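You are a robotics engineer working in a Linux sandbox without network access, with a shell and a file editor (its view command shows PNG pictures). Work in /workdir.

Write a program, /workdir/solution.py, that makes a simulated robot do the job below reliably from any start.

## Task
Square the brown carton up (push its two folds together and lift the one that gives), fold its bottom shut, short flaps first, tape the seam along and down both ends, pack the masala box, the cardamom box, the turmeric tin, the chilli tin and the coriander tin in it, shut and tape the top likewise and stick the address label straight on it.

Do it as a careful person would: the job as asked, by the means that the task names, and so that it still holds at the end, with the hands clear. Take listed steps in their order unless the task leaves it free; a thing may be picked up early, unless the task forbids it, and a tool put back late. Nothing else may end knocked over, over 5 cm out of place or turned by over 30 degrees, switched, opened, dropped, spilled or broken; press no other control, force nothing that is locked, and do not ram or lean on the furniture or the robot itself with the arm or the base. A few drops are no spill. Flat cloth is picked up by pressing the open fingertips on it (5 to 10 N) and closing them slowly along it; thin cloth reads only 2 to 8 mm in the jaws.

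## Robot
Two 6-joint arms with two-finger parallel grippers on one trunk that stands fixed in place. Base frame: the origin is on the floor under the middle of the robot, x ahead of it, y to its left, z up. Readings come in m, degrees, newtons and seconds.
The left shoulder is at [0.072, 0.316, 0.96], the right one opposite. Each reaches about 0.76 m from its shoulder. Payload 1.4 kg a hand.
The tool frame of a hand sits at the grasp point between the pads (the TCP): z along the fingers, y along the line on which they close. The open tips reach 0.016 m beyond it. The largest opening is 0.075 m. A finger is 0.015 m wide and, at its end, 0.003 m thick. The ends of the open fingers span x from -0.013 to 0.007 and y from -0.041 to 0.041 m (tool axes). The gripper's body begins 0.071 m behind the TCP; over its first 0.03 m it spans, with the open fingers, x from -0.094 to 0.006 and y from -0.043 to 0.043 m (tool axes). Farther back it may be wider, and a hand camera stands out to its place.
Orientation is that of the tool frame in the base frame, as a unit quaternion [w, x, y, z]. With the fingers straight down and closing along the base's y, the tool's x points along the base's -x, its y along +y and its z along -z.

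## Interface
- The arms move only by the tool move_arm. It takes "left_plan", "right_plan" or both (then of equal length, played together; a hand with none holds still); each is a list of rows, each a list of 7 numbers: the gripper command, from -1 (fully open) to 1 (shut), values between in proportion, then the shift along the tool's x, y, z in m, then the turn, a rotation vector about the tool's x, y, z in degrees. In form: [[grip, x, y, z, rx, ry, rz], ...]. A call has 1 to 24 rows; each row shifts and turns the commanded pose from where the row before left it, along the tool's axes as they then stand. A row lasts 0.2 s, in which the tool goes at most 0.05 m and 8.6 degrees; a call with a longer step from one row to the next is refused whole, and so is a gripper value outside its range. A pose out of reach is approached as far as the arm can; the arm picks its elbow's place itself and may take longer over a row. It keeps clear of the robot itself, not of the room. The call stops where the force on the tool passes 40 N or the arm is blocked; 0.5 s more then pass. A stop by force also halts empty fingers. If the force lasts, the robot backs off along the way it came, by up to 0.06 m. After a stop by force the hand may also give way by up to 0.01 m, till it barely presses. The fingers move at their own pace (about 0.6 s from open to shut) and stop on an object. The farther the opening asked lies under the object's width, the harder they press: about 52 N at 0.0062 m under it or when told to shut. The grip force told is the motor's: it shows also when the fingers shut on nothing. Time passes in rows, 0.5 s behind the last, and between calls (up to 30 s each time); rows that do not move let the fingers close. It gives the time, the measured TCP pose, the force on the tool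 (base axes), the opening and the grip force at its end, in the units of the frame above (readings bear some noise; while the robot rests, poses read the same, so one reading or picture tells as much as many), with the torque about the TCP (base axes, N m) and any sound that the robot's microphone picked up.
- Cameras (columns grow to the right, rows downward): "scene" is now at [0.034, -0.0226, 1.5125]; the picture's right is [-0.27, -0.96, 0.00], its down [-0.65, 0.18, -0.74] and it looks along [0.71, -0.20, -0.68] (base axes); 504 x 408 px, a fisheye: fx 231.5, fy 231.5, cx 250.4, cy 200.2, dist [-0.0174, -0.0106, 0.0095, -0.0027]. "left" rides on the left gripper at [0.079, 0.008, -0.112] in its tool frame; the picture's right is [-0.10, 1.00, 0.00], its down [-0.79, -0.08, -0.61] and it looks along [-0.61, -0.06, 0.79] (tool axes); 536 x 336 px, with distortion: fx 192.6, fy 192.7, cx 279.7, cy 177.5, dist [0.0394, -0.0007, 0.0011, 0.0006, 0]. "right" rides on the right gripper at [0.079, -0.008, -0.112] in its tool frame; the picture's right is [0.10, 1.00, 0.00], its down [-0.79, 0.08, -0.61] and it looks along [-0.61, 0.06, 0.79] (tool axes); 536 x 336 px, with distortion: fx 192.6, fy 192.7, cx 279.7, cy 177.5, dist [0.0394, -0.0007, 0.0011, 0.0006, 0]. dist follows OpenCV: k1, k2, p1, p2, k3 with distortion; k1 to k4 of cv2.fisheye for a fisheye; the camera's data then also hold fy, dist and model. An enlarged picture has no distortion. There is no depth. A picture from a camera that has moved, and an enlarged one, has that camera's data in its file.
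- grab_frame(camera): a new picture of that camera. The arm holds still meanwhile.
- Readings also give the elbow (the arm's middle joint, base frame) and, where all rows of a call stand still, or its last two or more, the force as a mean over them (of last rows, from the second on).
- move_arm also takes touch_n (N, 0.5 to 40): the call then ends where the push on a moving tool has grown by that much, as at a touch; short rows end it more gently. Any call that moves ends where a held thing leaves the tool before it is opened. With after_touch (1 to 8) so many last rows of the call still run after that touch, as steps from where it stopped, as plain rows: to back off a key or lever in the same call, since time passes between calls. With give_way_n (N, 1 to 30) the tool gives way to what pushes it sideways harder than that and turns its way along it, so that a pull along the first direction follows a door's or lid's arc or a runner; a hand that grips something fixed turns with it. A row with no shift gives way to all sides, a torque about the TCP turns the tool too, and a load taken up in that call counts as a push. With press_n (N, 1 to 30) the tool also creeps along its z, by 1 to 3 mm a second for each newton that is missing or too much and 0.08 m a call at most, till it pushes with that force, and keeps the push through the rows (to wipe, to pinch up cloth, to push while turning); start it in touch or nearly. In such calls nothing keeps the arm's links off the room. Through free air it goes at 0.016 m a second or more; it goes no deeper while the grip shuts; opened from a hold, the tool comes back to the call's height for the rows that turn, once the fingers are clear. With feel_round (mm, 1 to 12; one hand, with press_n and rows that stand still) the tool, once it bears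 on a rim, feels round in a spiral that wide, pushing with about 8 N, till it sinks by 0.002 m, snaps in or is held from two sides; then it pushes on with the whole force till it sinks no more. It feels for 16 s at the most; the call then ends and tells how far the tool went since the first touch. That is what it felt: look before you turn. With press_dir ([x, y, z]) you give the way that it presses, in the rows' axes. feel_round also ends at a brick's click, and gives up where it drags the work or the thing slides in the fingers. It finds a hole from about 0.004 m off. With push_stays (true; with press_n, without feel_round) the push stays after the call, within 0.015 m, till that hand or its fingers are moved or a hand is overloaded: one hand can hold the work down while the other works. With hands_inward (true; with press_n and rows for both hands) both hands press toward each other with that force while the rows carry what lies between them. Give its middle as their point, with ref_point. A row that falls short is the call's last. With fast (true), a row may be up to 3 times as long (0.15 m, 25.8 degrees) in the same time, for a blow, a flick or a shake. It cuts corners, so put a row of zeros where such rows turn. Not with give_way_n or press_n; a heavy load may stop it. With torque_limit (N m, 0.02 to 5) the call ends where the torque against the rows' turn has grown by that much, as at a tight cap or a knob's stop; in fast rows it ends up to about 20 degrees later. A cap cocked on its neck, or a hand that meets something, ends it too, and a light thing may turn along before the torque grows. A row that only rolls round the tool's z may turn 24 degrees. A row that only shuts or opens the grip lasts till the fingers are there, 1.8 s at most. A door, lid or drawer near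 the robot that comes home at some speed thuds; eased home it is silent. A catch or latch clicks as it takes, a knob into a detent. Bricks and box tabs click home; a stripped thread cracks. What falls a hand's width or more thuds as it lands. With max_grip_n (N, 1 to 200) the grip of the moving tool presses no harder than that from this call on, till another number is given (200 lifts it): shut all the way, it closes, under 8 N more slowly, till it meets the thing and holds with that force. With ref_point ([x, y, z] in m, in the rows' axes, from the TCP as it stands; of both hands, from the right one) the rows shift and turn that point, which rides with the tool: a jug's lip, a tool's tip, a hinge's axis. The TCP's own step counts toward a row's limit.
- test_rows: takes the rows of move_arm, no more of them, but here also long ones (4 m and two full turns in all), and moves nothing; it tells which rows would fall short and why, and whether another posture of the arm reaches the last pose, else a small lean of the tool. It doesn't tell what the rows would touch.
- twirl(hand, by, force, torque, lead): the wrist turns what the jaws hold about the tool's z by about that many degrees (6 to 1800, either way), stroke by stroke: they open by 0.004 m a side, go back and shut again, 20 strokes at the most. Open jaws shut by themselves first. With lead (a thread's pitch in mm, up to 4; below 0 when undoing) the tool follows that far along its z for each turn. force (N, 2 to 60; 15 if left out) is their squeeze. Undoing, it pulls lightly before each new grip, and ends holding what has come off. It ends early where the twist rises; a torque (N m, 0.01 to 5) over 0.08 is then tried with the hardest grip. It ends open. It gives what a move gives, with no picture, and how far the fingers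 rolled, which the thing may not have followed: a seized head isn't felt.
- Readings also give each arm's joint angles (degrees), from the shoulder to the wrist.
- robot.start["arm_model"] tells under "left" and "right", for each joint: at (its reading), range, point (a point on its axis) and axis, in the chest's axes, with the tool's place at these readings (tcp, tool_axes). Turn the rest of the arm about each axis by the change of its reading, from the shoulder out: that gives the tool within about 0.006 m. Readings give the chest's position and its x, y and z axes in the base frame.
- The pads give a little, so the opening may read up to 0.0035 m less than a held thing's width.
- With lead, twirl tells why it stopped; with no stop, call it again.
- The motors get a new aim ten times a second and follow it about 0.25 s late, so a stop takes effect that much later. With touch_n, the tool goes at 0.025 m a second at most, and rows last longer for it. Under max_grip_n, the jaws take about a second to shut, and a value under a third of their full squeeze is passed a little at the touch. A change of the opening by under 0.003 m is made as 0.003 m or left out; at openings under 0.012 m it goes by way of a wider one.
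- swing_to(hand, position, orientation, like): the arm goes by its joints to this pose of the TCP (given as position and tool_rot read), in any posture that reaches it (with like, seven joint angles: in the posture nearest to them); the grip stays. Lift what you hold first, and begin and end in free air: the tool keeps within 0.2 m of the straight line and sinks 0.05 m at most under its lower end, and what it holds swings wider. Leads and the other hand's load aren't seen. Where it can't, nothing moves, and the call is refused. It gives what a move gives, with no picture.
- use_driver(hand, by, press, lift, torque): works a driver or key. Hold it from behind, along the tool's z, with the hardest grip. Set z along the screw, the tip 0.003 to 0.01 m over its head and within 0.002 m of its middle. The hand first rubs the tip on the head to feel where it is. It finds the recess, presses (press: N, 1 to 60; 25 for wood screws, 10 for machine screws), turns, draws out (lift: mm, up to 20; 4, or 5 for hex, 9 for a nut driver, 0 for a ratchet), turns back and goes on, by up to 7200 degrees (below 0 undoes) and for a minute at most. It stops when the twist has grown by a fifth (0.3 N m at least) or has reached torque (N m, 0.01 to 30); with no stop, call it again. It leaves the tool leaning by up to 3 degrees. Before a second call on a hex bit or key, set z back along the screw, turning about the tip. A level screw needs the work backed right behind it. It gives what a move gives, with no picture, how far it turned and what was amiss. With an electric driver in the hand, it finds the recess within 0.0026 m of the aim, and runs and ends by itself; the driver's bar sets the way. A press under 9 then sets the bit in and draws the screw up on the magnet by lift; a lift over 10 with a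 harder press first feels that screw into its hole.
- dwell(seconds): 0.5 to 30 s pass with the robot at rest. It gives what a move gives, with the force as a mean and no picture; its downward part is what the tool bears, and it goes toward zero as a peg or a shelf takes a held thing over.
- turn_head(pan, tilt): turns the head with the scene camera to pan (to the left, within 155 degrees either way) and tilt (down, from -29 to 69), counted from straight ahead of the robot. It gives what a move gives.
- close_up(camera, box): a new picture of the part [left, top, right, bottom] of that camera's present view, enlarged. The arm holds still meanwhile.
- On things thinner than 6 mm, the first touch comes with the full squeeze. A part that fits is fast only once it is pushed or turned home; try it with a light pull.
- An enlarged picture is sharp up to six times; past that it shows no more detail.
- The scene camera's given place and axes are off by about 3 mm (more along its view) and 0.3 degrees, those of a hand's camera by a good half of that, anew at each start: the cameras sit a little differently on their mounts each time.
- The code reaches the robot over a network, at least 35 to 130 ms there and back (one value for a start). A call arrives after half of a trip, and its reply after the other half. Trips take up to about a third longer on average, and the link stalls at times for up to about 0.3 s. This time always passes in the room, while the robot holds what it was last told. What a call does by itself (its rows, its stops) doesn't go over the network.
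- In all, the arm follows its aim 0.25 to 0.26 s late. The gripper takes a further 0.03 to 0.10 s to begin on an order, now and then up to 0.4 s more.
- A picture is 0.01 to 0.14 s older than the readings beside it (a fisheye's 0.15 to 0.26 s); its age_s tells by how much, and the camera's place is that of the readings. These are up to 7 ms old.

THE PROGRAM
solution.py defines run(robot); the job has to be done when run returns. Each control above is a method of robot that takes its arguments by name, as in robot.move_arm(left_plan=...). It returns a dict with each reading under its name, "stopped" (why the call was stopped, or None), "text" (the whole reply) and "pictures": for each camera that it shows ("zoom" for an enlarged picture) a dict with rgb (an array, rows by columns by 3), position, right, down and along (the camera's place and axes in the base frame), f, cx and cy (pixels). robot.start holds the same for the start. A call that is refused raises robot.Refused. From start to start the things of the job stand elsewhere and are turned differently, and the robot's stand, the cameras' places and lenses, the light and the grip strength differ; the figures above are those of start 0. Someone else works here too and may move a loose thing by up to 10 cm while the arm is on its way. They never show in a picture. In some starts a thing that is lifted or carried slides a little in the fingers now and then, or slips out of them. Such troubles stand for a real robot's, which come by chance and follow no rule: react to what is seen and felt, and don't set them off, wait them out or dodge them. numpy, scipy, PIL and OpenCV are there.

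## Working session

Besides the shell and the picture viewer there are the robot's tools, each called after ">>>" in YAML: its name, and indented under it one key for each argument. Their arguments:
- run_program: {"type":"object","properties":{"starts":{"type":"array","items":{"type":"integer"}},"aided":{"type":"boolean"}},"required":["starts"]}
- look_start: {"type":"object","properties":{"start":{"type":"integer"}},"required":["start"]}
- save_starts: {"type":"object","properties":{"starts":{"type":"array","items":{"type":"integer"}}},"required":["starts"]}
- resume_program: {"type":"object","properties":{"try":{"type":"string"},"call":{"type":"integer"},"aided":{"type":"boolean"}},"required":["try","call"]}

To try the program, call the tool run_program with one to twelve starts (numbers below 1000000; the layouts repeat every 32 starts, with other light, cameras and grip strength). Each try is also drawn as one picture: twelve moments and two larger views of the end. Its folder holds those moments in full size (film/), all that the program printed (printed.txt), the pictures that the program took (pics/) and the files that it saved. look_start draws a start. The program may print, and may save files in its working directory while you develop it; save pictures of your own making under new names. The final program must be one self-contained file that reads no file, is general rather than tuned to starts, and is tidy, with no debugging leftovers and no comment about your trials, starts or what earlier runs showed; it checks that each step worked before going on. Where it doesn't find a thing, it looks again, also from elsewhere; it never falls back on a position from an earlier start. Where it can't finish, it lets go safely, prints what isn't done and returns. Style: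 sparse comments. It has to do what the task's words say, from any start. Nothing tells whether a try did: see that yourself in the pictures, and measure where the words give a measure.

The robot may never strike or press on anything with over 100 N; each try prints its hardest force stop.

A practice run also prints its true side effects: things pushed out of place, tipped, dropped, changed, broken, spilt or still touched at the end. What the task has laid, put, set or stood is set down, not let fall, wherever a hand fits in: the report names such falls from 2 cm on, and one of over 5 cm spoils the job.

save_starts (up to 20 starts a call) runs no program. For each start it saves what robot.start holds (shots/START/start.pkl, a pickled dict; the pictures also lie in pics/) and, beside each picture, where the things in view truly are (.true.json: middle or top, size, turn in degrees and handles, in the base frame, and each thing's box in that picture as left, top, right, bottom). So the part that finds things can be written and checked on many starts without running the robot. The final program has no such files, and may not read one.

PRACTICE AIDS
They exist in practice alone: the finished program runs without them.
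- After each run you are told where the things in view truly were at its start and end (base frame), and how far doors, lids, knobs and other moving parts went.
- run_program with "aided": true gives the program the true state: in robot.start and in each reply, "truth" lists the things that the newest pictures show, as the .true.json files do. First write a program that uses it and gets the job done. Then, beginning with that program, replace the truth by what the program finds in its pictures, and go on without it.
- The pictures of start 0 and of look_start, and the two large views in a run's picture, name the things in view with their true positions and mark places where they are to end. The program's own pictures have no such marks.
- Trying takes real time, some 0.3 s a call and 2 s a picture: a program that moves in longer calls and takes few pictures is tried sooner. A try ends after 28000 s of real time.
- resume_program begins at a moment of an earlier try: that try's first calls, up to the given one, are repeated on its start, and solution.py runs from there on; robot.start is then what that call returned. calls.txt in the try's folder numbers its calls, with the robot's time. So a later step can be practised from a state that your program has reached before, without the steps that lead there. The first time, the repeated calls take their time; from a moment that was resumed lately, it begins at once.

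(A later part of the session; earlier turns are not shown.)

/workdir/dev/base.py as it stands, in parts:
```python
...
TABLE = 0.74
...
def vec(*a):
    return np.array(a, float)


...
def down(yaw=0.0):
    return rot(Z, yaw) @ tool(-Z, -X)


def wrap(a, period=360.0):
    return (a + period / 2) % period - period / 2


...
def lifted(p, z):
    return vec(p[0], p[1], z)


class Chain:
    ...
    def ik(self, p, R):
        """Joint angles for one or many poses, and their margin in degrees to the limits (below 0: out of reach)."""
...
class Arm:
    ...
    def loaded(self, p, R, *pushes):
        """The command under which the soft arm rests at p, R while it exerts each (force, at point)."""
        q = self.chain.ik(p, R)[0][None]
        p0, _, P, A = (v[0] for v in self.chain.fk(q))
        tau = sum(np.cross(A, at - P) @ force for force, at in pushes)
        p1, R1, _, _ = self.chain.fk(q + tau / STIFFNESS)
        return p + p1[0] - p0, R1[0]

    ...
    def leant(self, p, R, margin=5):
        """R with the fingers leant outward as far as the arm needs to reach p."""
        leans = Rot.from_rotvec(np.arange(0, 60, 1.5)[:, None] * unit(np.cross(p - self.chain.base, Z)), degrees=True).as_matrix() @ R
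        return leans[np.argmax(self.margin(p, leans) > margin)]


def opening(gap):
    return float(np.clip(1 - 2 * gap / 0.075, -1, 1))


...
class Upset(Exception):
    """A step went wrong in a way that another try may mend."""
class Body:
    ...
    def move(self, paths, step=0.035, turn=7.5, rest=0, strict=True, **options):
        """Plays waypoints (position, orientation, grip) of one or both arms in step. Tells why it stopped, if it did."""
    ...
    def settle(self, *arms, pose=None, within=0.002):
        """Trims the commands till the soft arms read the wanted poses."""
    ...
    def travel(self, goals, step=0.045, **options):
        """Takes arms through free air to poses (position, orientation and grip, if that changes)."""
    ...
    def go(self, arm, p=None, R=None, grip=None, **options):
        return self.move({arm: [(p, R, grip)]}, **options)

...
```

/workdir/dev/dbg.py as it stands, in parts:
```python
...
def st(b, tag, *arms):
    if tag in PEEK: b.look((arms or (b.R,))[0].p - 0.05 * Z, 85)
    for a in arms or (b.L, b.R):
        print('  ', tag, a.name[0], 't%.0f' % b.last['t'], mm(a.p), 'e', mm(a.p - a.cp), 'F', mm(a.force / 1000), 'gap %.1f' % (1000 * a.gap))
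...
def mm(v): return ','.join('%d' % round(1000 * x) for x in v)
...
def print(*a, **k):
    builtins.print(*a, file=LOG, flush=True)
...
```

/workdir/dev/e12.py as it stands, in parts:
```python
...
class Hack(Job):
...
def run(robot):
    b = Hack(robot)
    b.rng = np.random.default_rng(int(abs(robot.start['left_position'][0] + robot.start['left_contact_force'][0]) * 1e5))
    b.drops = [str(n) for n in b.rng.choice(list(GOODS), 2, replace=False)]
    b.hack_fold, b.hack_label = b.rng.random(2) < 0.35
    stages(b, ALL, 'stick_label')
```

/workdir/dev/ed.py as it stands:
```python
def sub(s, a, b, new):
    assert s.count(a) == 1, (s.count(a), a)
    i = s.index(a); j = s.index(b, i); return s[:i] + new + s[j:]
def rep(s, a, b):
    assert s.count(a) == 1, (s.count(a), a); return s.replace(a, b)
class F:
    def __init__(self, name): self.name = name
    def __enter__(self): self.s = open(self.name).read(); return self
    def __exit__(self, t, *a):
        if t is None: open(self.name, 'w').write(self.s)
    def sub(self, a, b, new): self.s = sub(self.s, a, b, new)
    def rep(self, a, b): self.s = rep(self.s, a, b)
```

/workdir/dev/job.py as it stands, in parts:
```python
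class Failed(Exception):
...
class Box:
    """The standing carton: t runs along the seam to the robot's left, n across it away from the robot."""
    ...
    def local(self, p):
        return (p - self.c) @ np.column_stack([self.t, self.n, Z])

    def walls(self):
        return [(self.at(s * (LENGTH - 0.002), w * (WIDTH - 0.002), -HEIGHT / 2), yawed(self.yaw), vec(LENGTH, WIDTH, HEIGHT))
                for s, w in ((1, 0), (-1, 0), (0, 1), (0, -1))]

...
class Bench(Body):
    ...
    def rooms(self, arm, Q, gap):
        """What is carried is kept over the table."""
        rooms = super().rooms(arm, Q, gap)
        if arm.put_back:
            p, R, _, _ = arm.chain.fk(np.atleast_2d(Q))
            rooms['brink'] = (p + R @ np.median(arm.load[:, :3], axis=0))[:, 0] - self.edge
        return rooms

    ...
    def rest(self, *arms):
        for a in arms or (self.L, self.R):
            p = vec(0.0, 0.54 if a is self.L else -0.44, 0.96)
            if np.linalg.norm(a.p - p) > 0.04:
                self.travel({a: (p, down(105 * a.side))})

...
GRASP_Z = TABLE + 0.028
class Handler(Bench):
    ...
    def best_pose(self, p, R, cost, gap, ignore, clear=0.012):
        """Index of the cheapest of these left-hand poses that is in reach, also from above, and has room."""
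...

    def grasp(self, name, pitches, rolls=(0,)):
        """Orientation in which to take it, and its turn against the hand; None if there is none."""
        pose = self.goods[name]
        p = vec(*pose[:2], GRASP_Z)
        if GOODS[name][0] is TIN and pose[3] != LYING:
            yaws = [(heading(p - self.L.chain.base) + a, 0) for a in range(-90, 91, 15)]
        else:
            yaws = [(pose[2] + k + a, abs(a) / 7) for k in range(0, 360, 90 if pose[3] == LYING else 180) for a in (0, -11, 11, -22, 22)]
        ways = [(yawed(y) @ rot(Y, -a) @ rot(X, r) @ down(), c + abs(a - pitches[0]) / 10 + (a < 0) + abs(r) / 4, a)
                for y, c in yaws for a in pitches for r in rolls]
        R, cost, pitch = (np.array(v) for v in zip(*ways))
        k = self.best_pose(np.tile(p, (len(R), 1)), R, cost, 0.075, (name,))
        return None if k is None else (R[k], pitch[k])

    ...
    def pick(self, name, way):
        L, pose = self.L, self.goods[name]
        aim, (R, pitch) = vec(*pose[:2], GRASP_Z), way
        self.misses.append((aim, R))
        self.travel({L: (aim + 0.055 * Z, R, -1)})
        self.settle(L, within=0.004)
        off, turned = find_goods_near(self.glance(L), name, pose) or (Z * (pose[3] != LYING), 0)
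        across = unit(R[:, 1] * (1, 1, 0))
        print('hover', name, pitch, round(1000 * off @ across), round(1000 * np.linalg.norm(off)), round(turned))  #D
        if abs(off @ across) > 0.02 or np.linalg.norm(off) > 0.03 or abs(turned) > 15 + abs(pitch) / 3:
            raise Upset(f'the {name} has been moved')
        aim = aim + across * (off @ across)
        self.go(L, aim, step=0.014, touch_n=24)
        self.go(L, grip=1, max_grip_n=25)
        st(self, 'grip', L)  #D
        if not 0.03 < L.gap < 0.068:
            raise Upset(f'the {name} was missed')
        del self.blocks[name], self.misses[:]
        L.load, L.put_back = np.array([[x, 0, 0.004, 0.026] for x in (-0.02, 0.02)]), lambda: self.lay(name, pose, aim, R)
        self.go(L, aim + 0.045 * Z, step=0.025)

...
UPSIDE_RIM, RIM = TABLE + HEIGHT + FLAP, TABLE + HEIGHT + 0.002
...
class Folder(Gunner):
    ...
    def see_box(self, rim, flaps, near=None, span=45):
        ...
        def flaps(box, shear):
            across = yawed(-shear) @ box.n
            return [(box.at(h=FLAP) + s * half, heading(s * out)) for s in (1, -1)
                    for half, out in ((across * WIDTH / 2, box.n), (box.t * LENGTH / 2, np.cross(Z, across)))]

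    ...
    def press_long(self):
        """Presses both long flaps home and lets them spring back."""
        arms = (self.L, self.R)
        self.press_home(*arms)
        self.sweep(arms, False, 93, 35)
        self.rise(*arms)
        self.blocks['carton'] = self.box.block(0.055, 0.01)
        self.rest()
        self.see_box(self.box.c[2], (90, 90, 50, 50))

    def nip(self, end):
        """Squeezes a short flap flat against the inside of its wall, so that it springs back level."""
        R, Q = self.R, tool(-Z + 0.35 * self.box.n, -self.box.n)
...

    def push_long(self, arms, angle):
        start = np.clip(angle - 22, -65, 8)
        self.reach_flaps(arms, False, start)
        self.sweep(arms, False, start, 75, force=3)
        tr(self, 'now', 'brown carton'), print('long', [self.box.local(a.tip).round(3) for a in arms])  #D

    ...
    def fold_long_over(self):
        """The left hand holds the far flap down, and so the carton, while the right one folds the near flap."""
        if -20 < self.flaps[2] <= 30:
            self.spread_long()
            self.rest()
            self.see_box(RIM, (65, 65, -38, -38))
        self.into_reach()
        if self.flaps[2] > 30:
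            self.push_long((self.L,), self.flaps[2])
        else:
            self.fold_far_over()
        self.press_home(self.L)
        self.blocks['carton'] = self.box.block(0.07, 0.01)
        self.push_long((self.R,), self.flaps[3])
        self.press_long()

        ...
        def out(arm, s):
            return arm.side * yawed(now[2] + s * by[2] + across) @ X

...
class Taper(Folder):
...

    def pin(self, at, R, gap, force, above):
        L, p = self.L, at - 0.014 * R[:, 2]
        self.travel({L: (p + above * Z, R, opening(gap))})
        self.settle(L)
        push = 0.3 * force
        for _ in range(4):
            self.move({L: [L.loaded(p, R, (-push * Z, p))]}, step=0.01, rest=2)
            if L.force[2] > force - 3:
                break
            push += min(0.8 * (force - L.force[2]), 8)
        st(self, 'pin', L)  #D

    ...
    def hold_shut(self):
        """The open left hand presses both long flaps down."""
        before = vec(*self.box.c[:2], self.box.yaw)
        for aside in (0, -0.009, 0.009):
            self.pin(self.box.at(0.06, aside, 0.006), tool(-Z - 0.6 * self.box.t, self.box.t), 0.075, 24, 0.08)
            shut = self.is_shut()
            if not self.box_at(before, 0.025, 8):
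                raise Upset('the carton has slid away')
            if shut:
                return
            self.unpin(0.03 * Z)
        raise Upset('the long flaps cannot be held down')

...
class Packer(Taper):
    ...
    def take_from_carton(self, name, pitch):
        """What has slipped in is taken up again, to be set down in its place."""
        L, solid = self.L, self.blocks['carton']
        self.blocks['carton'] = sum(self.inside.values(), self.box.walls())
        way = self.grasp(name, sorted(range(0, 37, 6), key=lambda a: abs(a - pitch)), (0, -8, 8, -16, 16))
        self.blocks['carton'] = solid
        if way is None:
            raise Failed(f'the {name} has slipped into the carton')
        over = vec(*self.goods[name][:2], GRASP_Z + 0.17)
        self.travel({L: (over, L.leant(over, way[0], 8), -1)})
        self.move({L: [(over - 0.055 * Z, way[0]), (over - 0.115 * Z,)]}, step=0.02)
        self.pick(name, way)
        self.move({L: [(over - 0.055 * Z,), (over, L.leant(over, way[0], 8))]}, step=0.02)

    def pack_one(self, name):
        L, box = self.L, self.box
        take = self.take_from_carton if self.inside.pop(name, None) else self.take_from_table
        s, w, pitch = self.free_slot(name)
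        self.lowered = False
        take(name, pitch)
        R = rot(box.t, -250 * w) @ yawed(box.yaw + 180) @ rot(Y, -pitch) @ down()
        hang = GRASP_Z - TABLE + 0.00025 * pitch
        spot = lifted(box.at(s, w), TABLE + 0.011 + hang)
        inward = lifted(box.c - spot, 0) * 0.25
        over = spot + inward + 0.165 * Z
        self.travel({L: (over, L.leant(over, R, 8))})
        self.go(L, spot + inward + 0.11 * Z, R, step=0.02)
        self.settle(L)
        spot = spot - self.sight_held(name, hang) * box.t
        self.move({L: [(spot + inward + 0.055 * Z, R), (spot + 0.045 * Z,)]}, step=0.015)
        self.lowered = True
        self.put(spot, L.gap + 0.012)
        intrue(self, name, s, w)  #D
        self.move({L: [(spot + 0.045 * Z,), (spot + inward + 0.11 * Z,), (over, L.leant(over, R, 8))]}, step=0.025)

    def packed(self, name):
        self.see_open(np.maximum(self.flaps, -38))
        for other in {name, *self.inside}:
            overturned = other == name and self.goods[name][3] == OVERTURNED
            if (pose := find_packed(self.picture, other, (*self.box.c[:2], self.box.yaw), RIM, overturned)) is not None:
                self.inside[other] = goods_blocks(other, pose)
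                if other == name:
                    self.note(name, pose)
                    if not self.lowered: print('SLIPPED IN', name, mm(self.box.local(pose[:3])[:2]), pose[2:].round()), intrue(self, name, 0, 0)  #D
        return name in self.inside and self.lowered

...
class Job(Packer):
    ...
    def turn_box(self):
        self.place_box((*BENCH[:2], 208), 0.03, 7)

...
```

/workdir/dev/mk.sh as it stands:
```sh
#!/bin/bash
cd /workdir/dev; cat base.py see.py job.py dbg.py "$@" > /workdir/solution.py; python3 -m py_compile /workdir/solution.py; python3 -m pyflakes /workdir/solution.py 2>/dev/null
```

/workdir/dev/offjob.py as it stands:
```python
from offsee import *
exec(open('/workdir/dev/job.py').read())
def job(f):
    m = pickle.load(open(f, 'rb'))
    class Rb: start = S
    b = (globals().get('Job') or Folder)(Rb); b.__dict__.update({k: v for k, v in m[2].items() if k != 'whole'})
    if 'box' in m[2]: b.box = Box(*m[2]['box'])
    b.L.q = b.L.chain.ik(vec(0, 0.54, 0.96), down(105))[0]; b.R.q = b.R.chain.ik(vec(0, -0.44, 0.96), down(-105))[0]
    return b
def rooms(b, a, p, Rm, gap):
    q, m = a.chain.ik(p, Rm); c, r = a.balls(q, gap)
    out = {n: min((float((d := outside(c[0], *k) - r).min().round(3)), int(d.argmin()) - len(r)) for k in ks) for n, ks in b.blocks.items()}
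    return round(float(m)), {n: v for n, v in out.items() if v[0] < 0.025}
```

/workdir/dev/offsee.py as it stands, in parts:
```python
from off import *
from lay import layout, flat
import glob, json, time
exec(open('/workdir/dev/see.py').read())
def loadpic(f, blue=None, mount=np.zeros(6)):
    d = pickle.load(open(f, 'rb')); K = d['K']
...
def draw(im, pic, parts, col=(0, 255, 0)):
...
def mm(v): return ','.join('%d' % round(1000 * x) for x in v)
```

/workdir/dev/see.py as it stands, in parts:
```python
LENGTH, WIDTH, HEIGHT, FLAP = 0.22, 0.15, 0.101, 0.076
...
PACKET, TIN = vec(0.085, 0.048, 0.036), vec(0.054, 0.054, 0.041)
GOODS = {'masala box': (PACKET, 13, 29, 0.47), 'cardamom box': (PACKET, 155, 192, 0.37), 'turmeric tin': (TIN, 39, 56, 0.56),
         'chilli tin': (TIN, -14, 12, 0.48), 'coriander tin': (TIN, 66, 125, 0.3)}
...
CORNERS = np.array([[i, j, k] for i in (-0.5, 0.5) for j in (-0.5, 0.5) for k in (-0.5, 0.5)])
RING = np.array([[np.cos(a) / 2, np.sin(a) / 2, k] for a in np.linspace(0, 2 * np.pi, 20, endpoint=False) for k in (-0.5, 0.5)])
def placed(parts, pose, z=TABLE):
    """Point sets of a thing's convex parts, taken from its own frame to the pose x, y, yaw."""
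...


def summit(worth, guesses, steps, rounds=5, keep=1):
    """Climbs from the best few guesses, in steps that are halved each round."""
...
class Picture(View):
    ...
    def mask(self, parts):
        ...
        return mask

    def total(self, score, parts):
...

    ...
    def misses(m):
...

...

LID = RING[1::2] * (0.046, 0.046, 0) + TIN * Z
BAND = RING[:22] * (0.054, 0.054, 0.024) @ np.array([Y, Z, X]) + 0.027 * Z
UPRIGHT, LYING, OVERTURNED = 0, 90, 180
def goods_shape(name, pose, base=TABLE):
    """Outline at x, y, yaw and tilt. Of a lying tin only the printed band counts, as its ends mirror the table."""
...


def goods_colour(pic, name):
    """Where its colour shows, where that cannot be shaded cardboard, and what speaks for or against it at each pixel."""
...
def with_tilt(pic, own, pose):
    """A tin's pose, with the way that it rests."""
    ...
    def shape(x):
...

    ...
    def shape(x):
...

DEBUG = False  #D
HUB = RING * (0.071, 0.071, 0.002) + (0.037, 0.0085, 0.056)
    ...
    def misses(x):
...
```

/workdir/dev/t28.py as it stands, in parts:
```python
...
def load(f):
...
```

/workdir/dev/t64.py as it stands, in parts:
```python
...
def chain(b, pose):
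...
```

View /tmp/m.png

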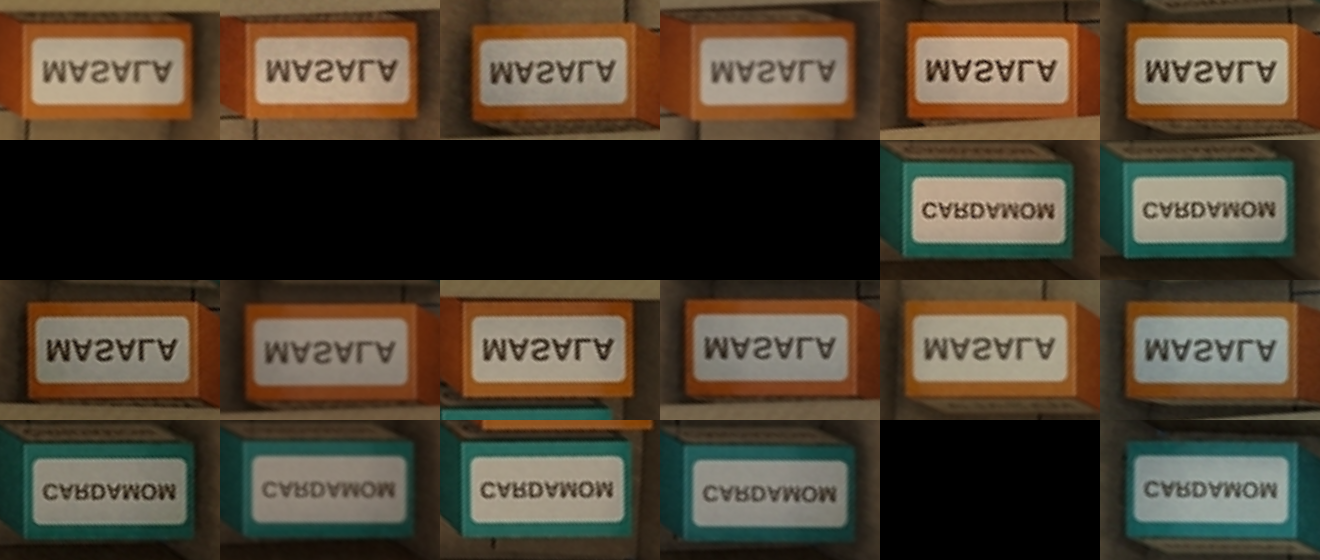

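```bash
cd /workdir/dev; cat > t101.py <<'EOF'
from t28 import *
import multiprocessing as mp
NAMEPLATE = CORNERS * (0.077, 0.033, 0) + PACKET * Z
def v2(pic, name, box, rim, overturned):
    (own, sure, score), packet = goods_colour(pic, name), GOODS[name][0] is PACKET
    mouth = pic.mask(placed([CORNERS * (LENGTH - 0.006, WIDTH - 0.006, 0)], box, rim))
    blobs = [p for area, p in pic.blobs(sure & (mouth > 0), TABLE + 0.04, 3) if area > 0.0003]
    if blobs:
        guesses = [(*(p[:2] + (x, y)), box[2] + a) for p in blobs[:3] for x in (-0.02, 0) for y in (-0.015, 0.015) for a in (0, 45, 90, 135)[:1 + 3 * packet]]
        score = (np.minimum(score, 2 * sure + 0.3) * mouth).astype(np.float32)
        top = ((2.0 * ((pic.sat < 0.24) if packet else sure) - 1) * mouth).astype(np.float32)
        return summit(lambda x: pic.total(score, goods_shape(name, x, TABLE + 0.007)) + pic.total(top, placed([NAMEPLATE if packet else LID], x, TABLE + 0.007)), guesses, (0.008, 0.008, 8 * packet), 4, 2 + 2 * packet)
def one(c):
    f, box, ins = c; pic = load(f); B = Box(*box, RIM); out = []
    for n, t in ins.items():
        if t['tilt'] > 20: continue
        row = []
        for fn in (find_packed, v2):
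            x = fn(pic, n, box, RIM, False)
            row.append((99, 99, 99) if x is None else (*(1000 * (B.local(vec(*x[:2], 0)) - B.local(np.array(t['centre'])))[:2]), wrap(x[2] - t['yaw'], 180) * ('box' in n)))
        out.append((n, f[14:], row))
    return out
if __name__ == '__main__':
    C = pickle.load(open('/tmp/packed.pkl', 'rb'))
    R = sum(mp.Pool(2).map(one, C[::2]), [])
    for n in GOODS:
        a = np.array([r[2] for r in R if r[0] == n])
        for k in range(a.shape[1]):
            m = np.median(a[:, k], 0)
            print(n[:8], k, len(a), 'median', m.round(1), 'p90', np.percentile(np.abs(a[:, k] - m), 90, axis=0).round(1), 'max', np.abs(a[:, k] - m).max(0).round())
EOF
time python3 t101.py
```

```text
masala b 0 101 median [-0.   1.5  0. ] p90 [2.1 2.3 1.9] max [18. 23. 90.]
masala b 1 101 median [-0.1  1.2  0. ] p90 [2.  1.9 1.4] max [18. 23. 89.]
cardamom 0 72 median [-0.6  7.9  1.3] p90 [2.2 4.4 2.8] max [14. 26. 86.]
cardamom 1 72 median [0.2 0.9 0.7] p90 [1.3 1.6 1.6] max [4. 3. 4.]
turmeric 0 48 median [ 1.7 -0.4  0. ] p90 [1.6 1.8 0. ] max [ 7. 10.  0.]
turmeric 1 48 median [ 2.8 -0.9  0. ] p90 [1.3 2.3 0. ] max [2. 5. 0.]
chilli t 0 27 median [ 3.6 -0.3  0. ] p90 [2.4 2.3 0. ] max [3. 4. 0.]
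chilli t 1 27 median [3.4 0.3 0. ] p90 [1.1 1.4 0. ] max [2. 2. 0.]
coriande 0 10 median [-0.8  0.5  0. ] p90 [2.3 1.9 0. ] max [3. 3. 0.]
coriande 1 10 median [-1.   0.6  0. ] p90 [1.5 1.1 0. ] max [2. 2. 0.]
real	0m20.132s
user	0m38.297s
sys	0m0.429s
```

```bash
cd /workdir/dev; python3 - <<'EOF'
from ed import *
with F('see.py') as f:
    f.rep('''LID = RING[1::2] * (0.046, 0.046, 0) + TIN * Z
''', '''LID, NAMEPLATE = RING[1::2] * (0.046, 0.046, 0) + TIN * Z, CORNERS * (0.077, 0.033, 0) + PACKET * Z
''')
    f.sub('''    mouth = pic.mask(placed([CORNERS * (LENGTH - 0.006, WIDTH - 0.006, 0)], box, rim))''', '''DEBUG = False''', '''    mouth = pic.mask(placed([CORNERS * (LENGTH - 0.006, WIDTH - 0.006, 0)], box, rim)) * pic.free > 0.5
    top, floor = pic.sat < 0.24 if packet else sure, TABLE + 0.007
    blobs, tops = ([p for area, p in pic.blobs(shows & mouth, TABLE + 0.04, 3) if area > 0.0003][:3] for shows in (sure, top))
    body, face = ((k * mouth).astype(np.float32) for k in (np.minimum(score, 2 * sure + 0.3), 2.0 * top - 1))

    def worth(x):
        return pic.total(body, goods_shape(name, x, floor)) + pic.total(face, placed([NAMEPLATE if packet else LID], x, floor))

    if blobs:
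        guesses = [(p[0] + x, p[1], box[2] + a) for p in blobs + tops for x in (-0.02, 0) for a in (range(0, 180, 30) if packet else [0])]
        pose = summit(worth, guesses, (0.008, 0.008, 8 * packet), 4, 3)
        return vec(*pose, UPRIGHT) if packet else with_tilt(pic, own, pose)


''')
EOF
cat offjob.py | head -8; time python3 t101.py
```

```text
from offsee import *
exec(open('/workdir/dev/job.py').read())
def job(f):
    m = pickle.load(open(f, 'rb'))
    class Rb: start = S
    b = (globals().get('Job') or Folder)(Rb); b.__dict__.update({k: v for k, v in m[2].items() if k != 'whole'})
    if 'box' in m[2]: b.box = Box(*m[2]['box'])
    b.L.q = b.L.chain.ik(vec(0, 0.54, 0.96), down(105))[0]; b.R.q = b.R.chain.ik(vec(0, -0.44, 0.96), down(-105))[0]
masala b 0 101 median [-0.2  1.2  0. ] p90 [1.8 2.  1.4] max [3. 3. 2.]
masala b 1 101 median [-0.1  1.2  0. ] p90 [2.  1.9 1.4] max [18. 23. 89.]
cardamom 0 72 median [0.3 0.8 0.6] p90 [1.5 1.6 1.4] max [3. 3. 3.]
cardamom 1 72 median [0.2 0.9 0.7] p90 [1.3 1.6 1.6] max [4. 3. 4.]
turmeric 0 48 median [ 2.8 -0.8  0. ] p90 [1.3 2.1 0. ] max [2. 5. 0.]
turmeric 1 48 median [ 2.8 -0.9  0. ] p90 [1.3 2.3 0. ] max [2. 5. 0.]
chilli t 0 27 median [3.4 0.7 0. ] p90 [1.2 1.7 0. ] max [2. 2. 0.]
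chilli t 1 27 median [3.4 0.3 0. ] p90 [1.1 1.4 0. ] max [2. 2. 0.]
coriande 0 10 median [-0.5  0.3  0. ] p90 [2.1 1.6 0. ] max [3. 2. 0.]
coriande 1 10 median [-1.   0.6  0. ] p90 [1.5 1.1 0. ] max [2. 2. 0.]
real	0m23.575s
user	0m45.162s
sys	0m0.431s
```

```bash
cd /workdir/dev; python3 - <<'EOF'
from ed import *
with F('job.py') as f:
    f.rep("p = vec(0.0, 0.54 if a is self.L else -0.44, 0.96)", "p = vec(0.0, 0.54 if a is self.L else -0.44, 1.05 if len(a.load) else 0.96)")
    f.rep("def grasp(self, name, pitches, rolls=(0,)):", "def grasp(self, name, pitches, rolls=(0,), gap=0.075):")
    f.rep("k = self.best_pose(np.tile(p, (len(R), 1)), R, cost, 0.075, (name,))", "k = self.best_pose(np.tile(p, (len(R), 1)), R, cost, gap, (name,))")
    f.rep('''        aim = aim + across * (off @ across)
        self.go(L, aim, step=0.014, touch_n=24)
''', '''        self.seize(name, aim + across * (off @ across), R)

    def seize(self, name, aim, R):
        L, pose = self.L, self.goods[name]
        self.go(L, aim, step=0.014, touch_n=24)
''')
    f.sub('''        L, solid = self.L, self.blocks['carton']''', '''    def pack_one''', '''        L, solid, gap = self.L, self.blocks['carton'], GOODS[name][0][1] + 0.016
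        self.blocks['carton'] = sum(self.inside.values(), self.box.walls())
        if (way := self.grasp(name, sorted(range(0, 37, 6), key=lambda a: abs(a - pitch)), (0, -8, 8, -16, 16), gap)) is None:
            raise Failed(f'the {name} has slipped into the carton')
        R = way[0]
        aims = vec(*self.goods[name][:2], GRASP_Z + 0.004) + np.outer((0, -0.002, 0.002, -0.004, 0.004), R[:, 1])
        aim = aims[self.rooms(L, L.chain.ik(aims, np.array([R] * len(aims)))[0], gap)['carton'].clip(None, 0.003).argmax()]
        print('retake', way[1], mm(self.box.local(aim)), mm(self.box.local(self.box.c + R[:, 2])), mm(self.box.local(self.box.c + R[:, 1])), mm(self.rooms(L, L.chain.ik(aim, R)[0], gap)['carton']))  #D
        self.blocks['carton'], over = solid, aim + 0.165 * Z + lifted(self.box.c - aim, 0) * 0.25
        self.misses.append((aim, R))
        self.travel({L: (over, L.leant(over, R, 8), opening(gap))})
        self.go(L, over - 0.055 * Z, R, step=0.02)
        self.settle(L)
        self.move({L: [(over - 0.11 * Z,), (aim + 0.04 * Z,)]}, step=0.015)
        self.seize(name, aim, R)
        L.put_back = partial(self.set_down_here, L)
        self.move({L: [(over - 0.055 * Z,), (over, L.leant(over, R, 8))]}, step=0.02)

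''')
    f.rep('''        self.see_box(self.box.c[2], (90, 90, 50, 50))
''', '''        self.see_box(self.box.c[2], (90, 90, 50, 50))
        if abs(self.flaps[2:] - 50).max() > 30:
            raise Upset('a long flap has stayed open')
''')
    f.rep("        self.push_long((self.R,), self.flaps[3])\n", "        self.push_long((self.R,), -30)\n")
    f.sub('''    def pin(self, at, R, gap, force, above):''', '''        st(self, 'pin', L)''', '''    def pin(self, at, R, gap, force, above, brace=False):
        """Presses down on the carton and, to brace it, a little toward its far end."""
        L, p, t = self.L, at - 0.014 * R[:, 2], self.box.t
        self.travel({L: (p + above * Z, R, opening(gap))})
        self.settle(L)
        push = 0.3 * force * Z + brace * t
        for _ in range(4):
            self.move({L: [L.loaded(p, R, (-push, p))]}, step=0.01, rest=2)
            if L.force[2] > force - 3 and (L.force @ t > 1 or not brace):
                break
            push += min(0.8 * (force - L.force[2]), 8) * Z + brace * np.clip(0.6 * (4 - L.force @ t), 0, 3) * t
''')
    f.rep("0.075, 24, 0.08)", "0.075, 24, 0.08, True)")
EOF
cat > t102.py <<'EOF'
from offjob import *
b = job(glob.glob('/workdir/runs/152_start236/mark_*turn_box.pkl')[0]); R = b.R
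R.load = np.array([[x, 0, z, 0.015] for x in (-0.025, 0.025) for z in (0.03, 0.06, 0.1)])
for p in (vec(0, -0.44, 1.05), vec(0, -0.5, 1.0)):
    Q = R.leant(p, down(-105), 0); q, m = R.chain.ik(p, Q)
    print(m, np.degrees(q).round(), Q[:, 2].round(2), {k: round(v[0], 3) for k, v in b.rooms(R, q, 0).items()}, b.ends)
EOF
python3 t102.py
```

```text
0.12954926957606946 [-111.  -22.  105.   88.   90.   -6.] [-0.06 -0.14 -0.99] {'other arm': np.float64(0.489), 'upper arm': np.float64(0.05), 'table': np.float64(0.273), 'trunk': np.float64(0.039), 'card': np.float64(0.71), 'wall': np.float64(0.225), 'feeder': np.float64(0.478), 'carton': np.float64(0.365), 'gun': np.float64(0.346)} [np.float64(-0.7559999999999998), np.float64(0.6520000000000015)]
7.94886203085332 [-106.   -4.  104.   80.   90.   -1.] [ 0.  0. -1.] {'other arm': np.float64(0.561), 'upper arm': np.float64(0.065), 'table': np.float64(0.236), 'trunk': np.float64(0.043), 'card': np.float64(0.724), 'wall': np.float64(0.136), 'feeder': np.float64(0.461), 'carton': np.float64(0.387), 'gun': np.float64(0.353)} [np.float64(-0.7559999999999998), np.float64(0.6520000000000015)]
```

```bash
cd /workdir/dev; python3 - <<'EOF'
from ed import *
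with F('job.py') as f:
    f.rep("p = vec(0.0, 0.54 if a is self.L else -0.44, 1.05 if len(a.load) else 0.96)", "p = vec(0.0, 0.54, 0.96) if a is self.L else vec(0.0, -0.5, 1.0) if len(a.load) else vec(0.0, -0.44, 0.96)")
with F('e12.py') as f:
    f.rep('''    def push_long(self''', '''    def packed(self, name):
        self.count[name] = self.count.get(name, 0) + 1
        ok = Job.packed(self, name)
        if not ok and self.count[name] >= 5 and name in self.inside: print('HACK UPSET gave up on', name); return True
        return ok
    def push_long(self''')
    f.rep("    b = Hack(robot)\n", "    b = Hack(robot); b.count = {}\n")
    f.rep("b.rng.random(2) < 0.35", "b.rng.random(2) < 0.4")
EOF
./mk.sh e12.py
```

```text
(no output)
```

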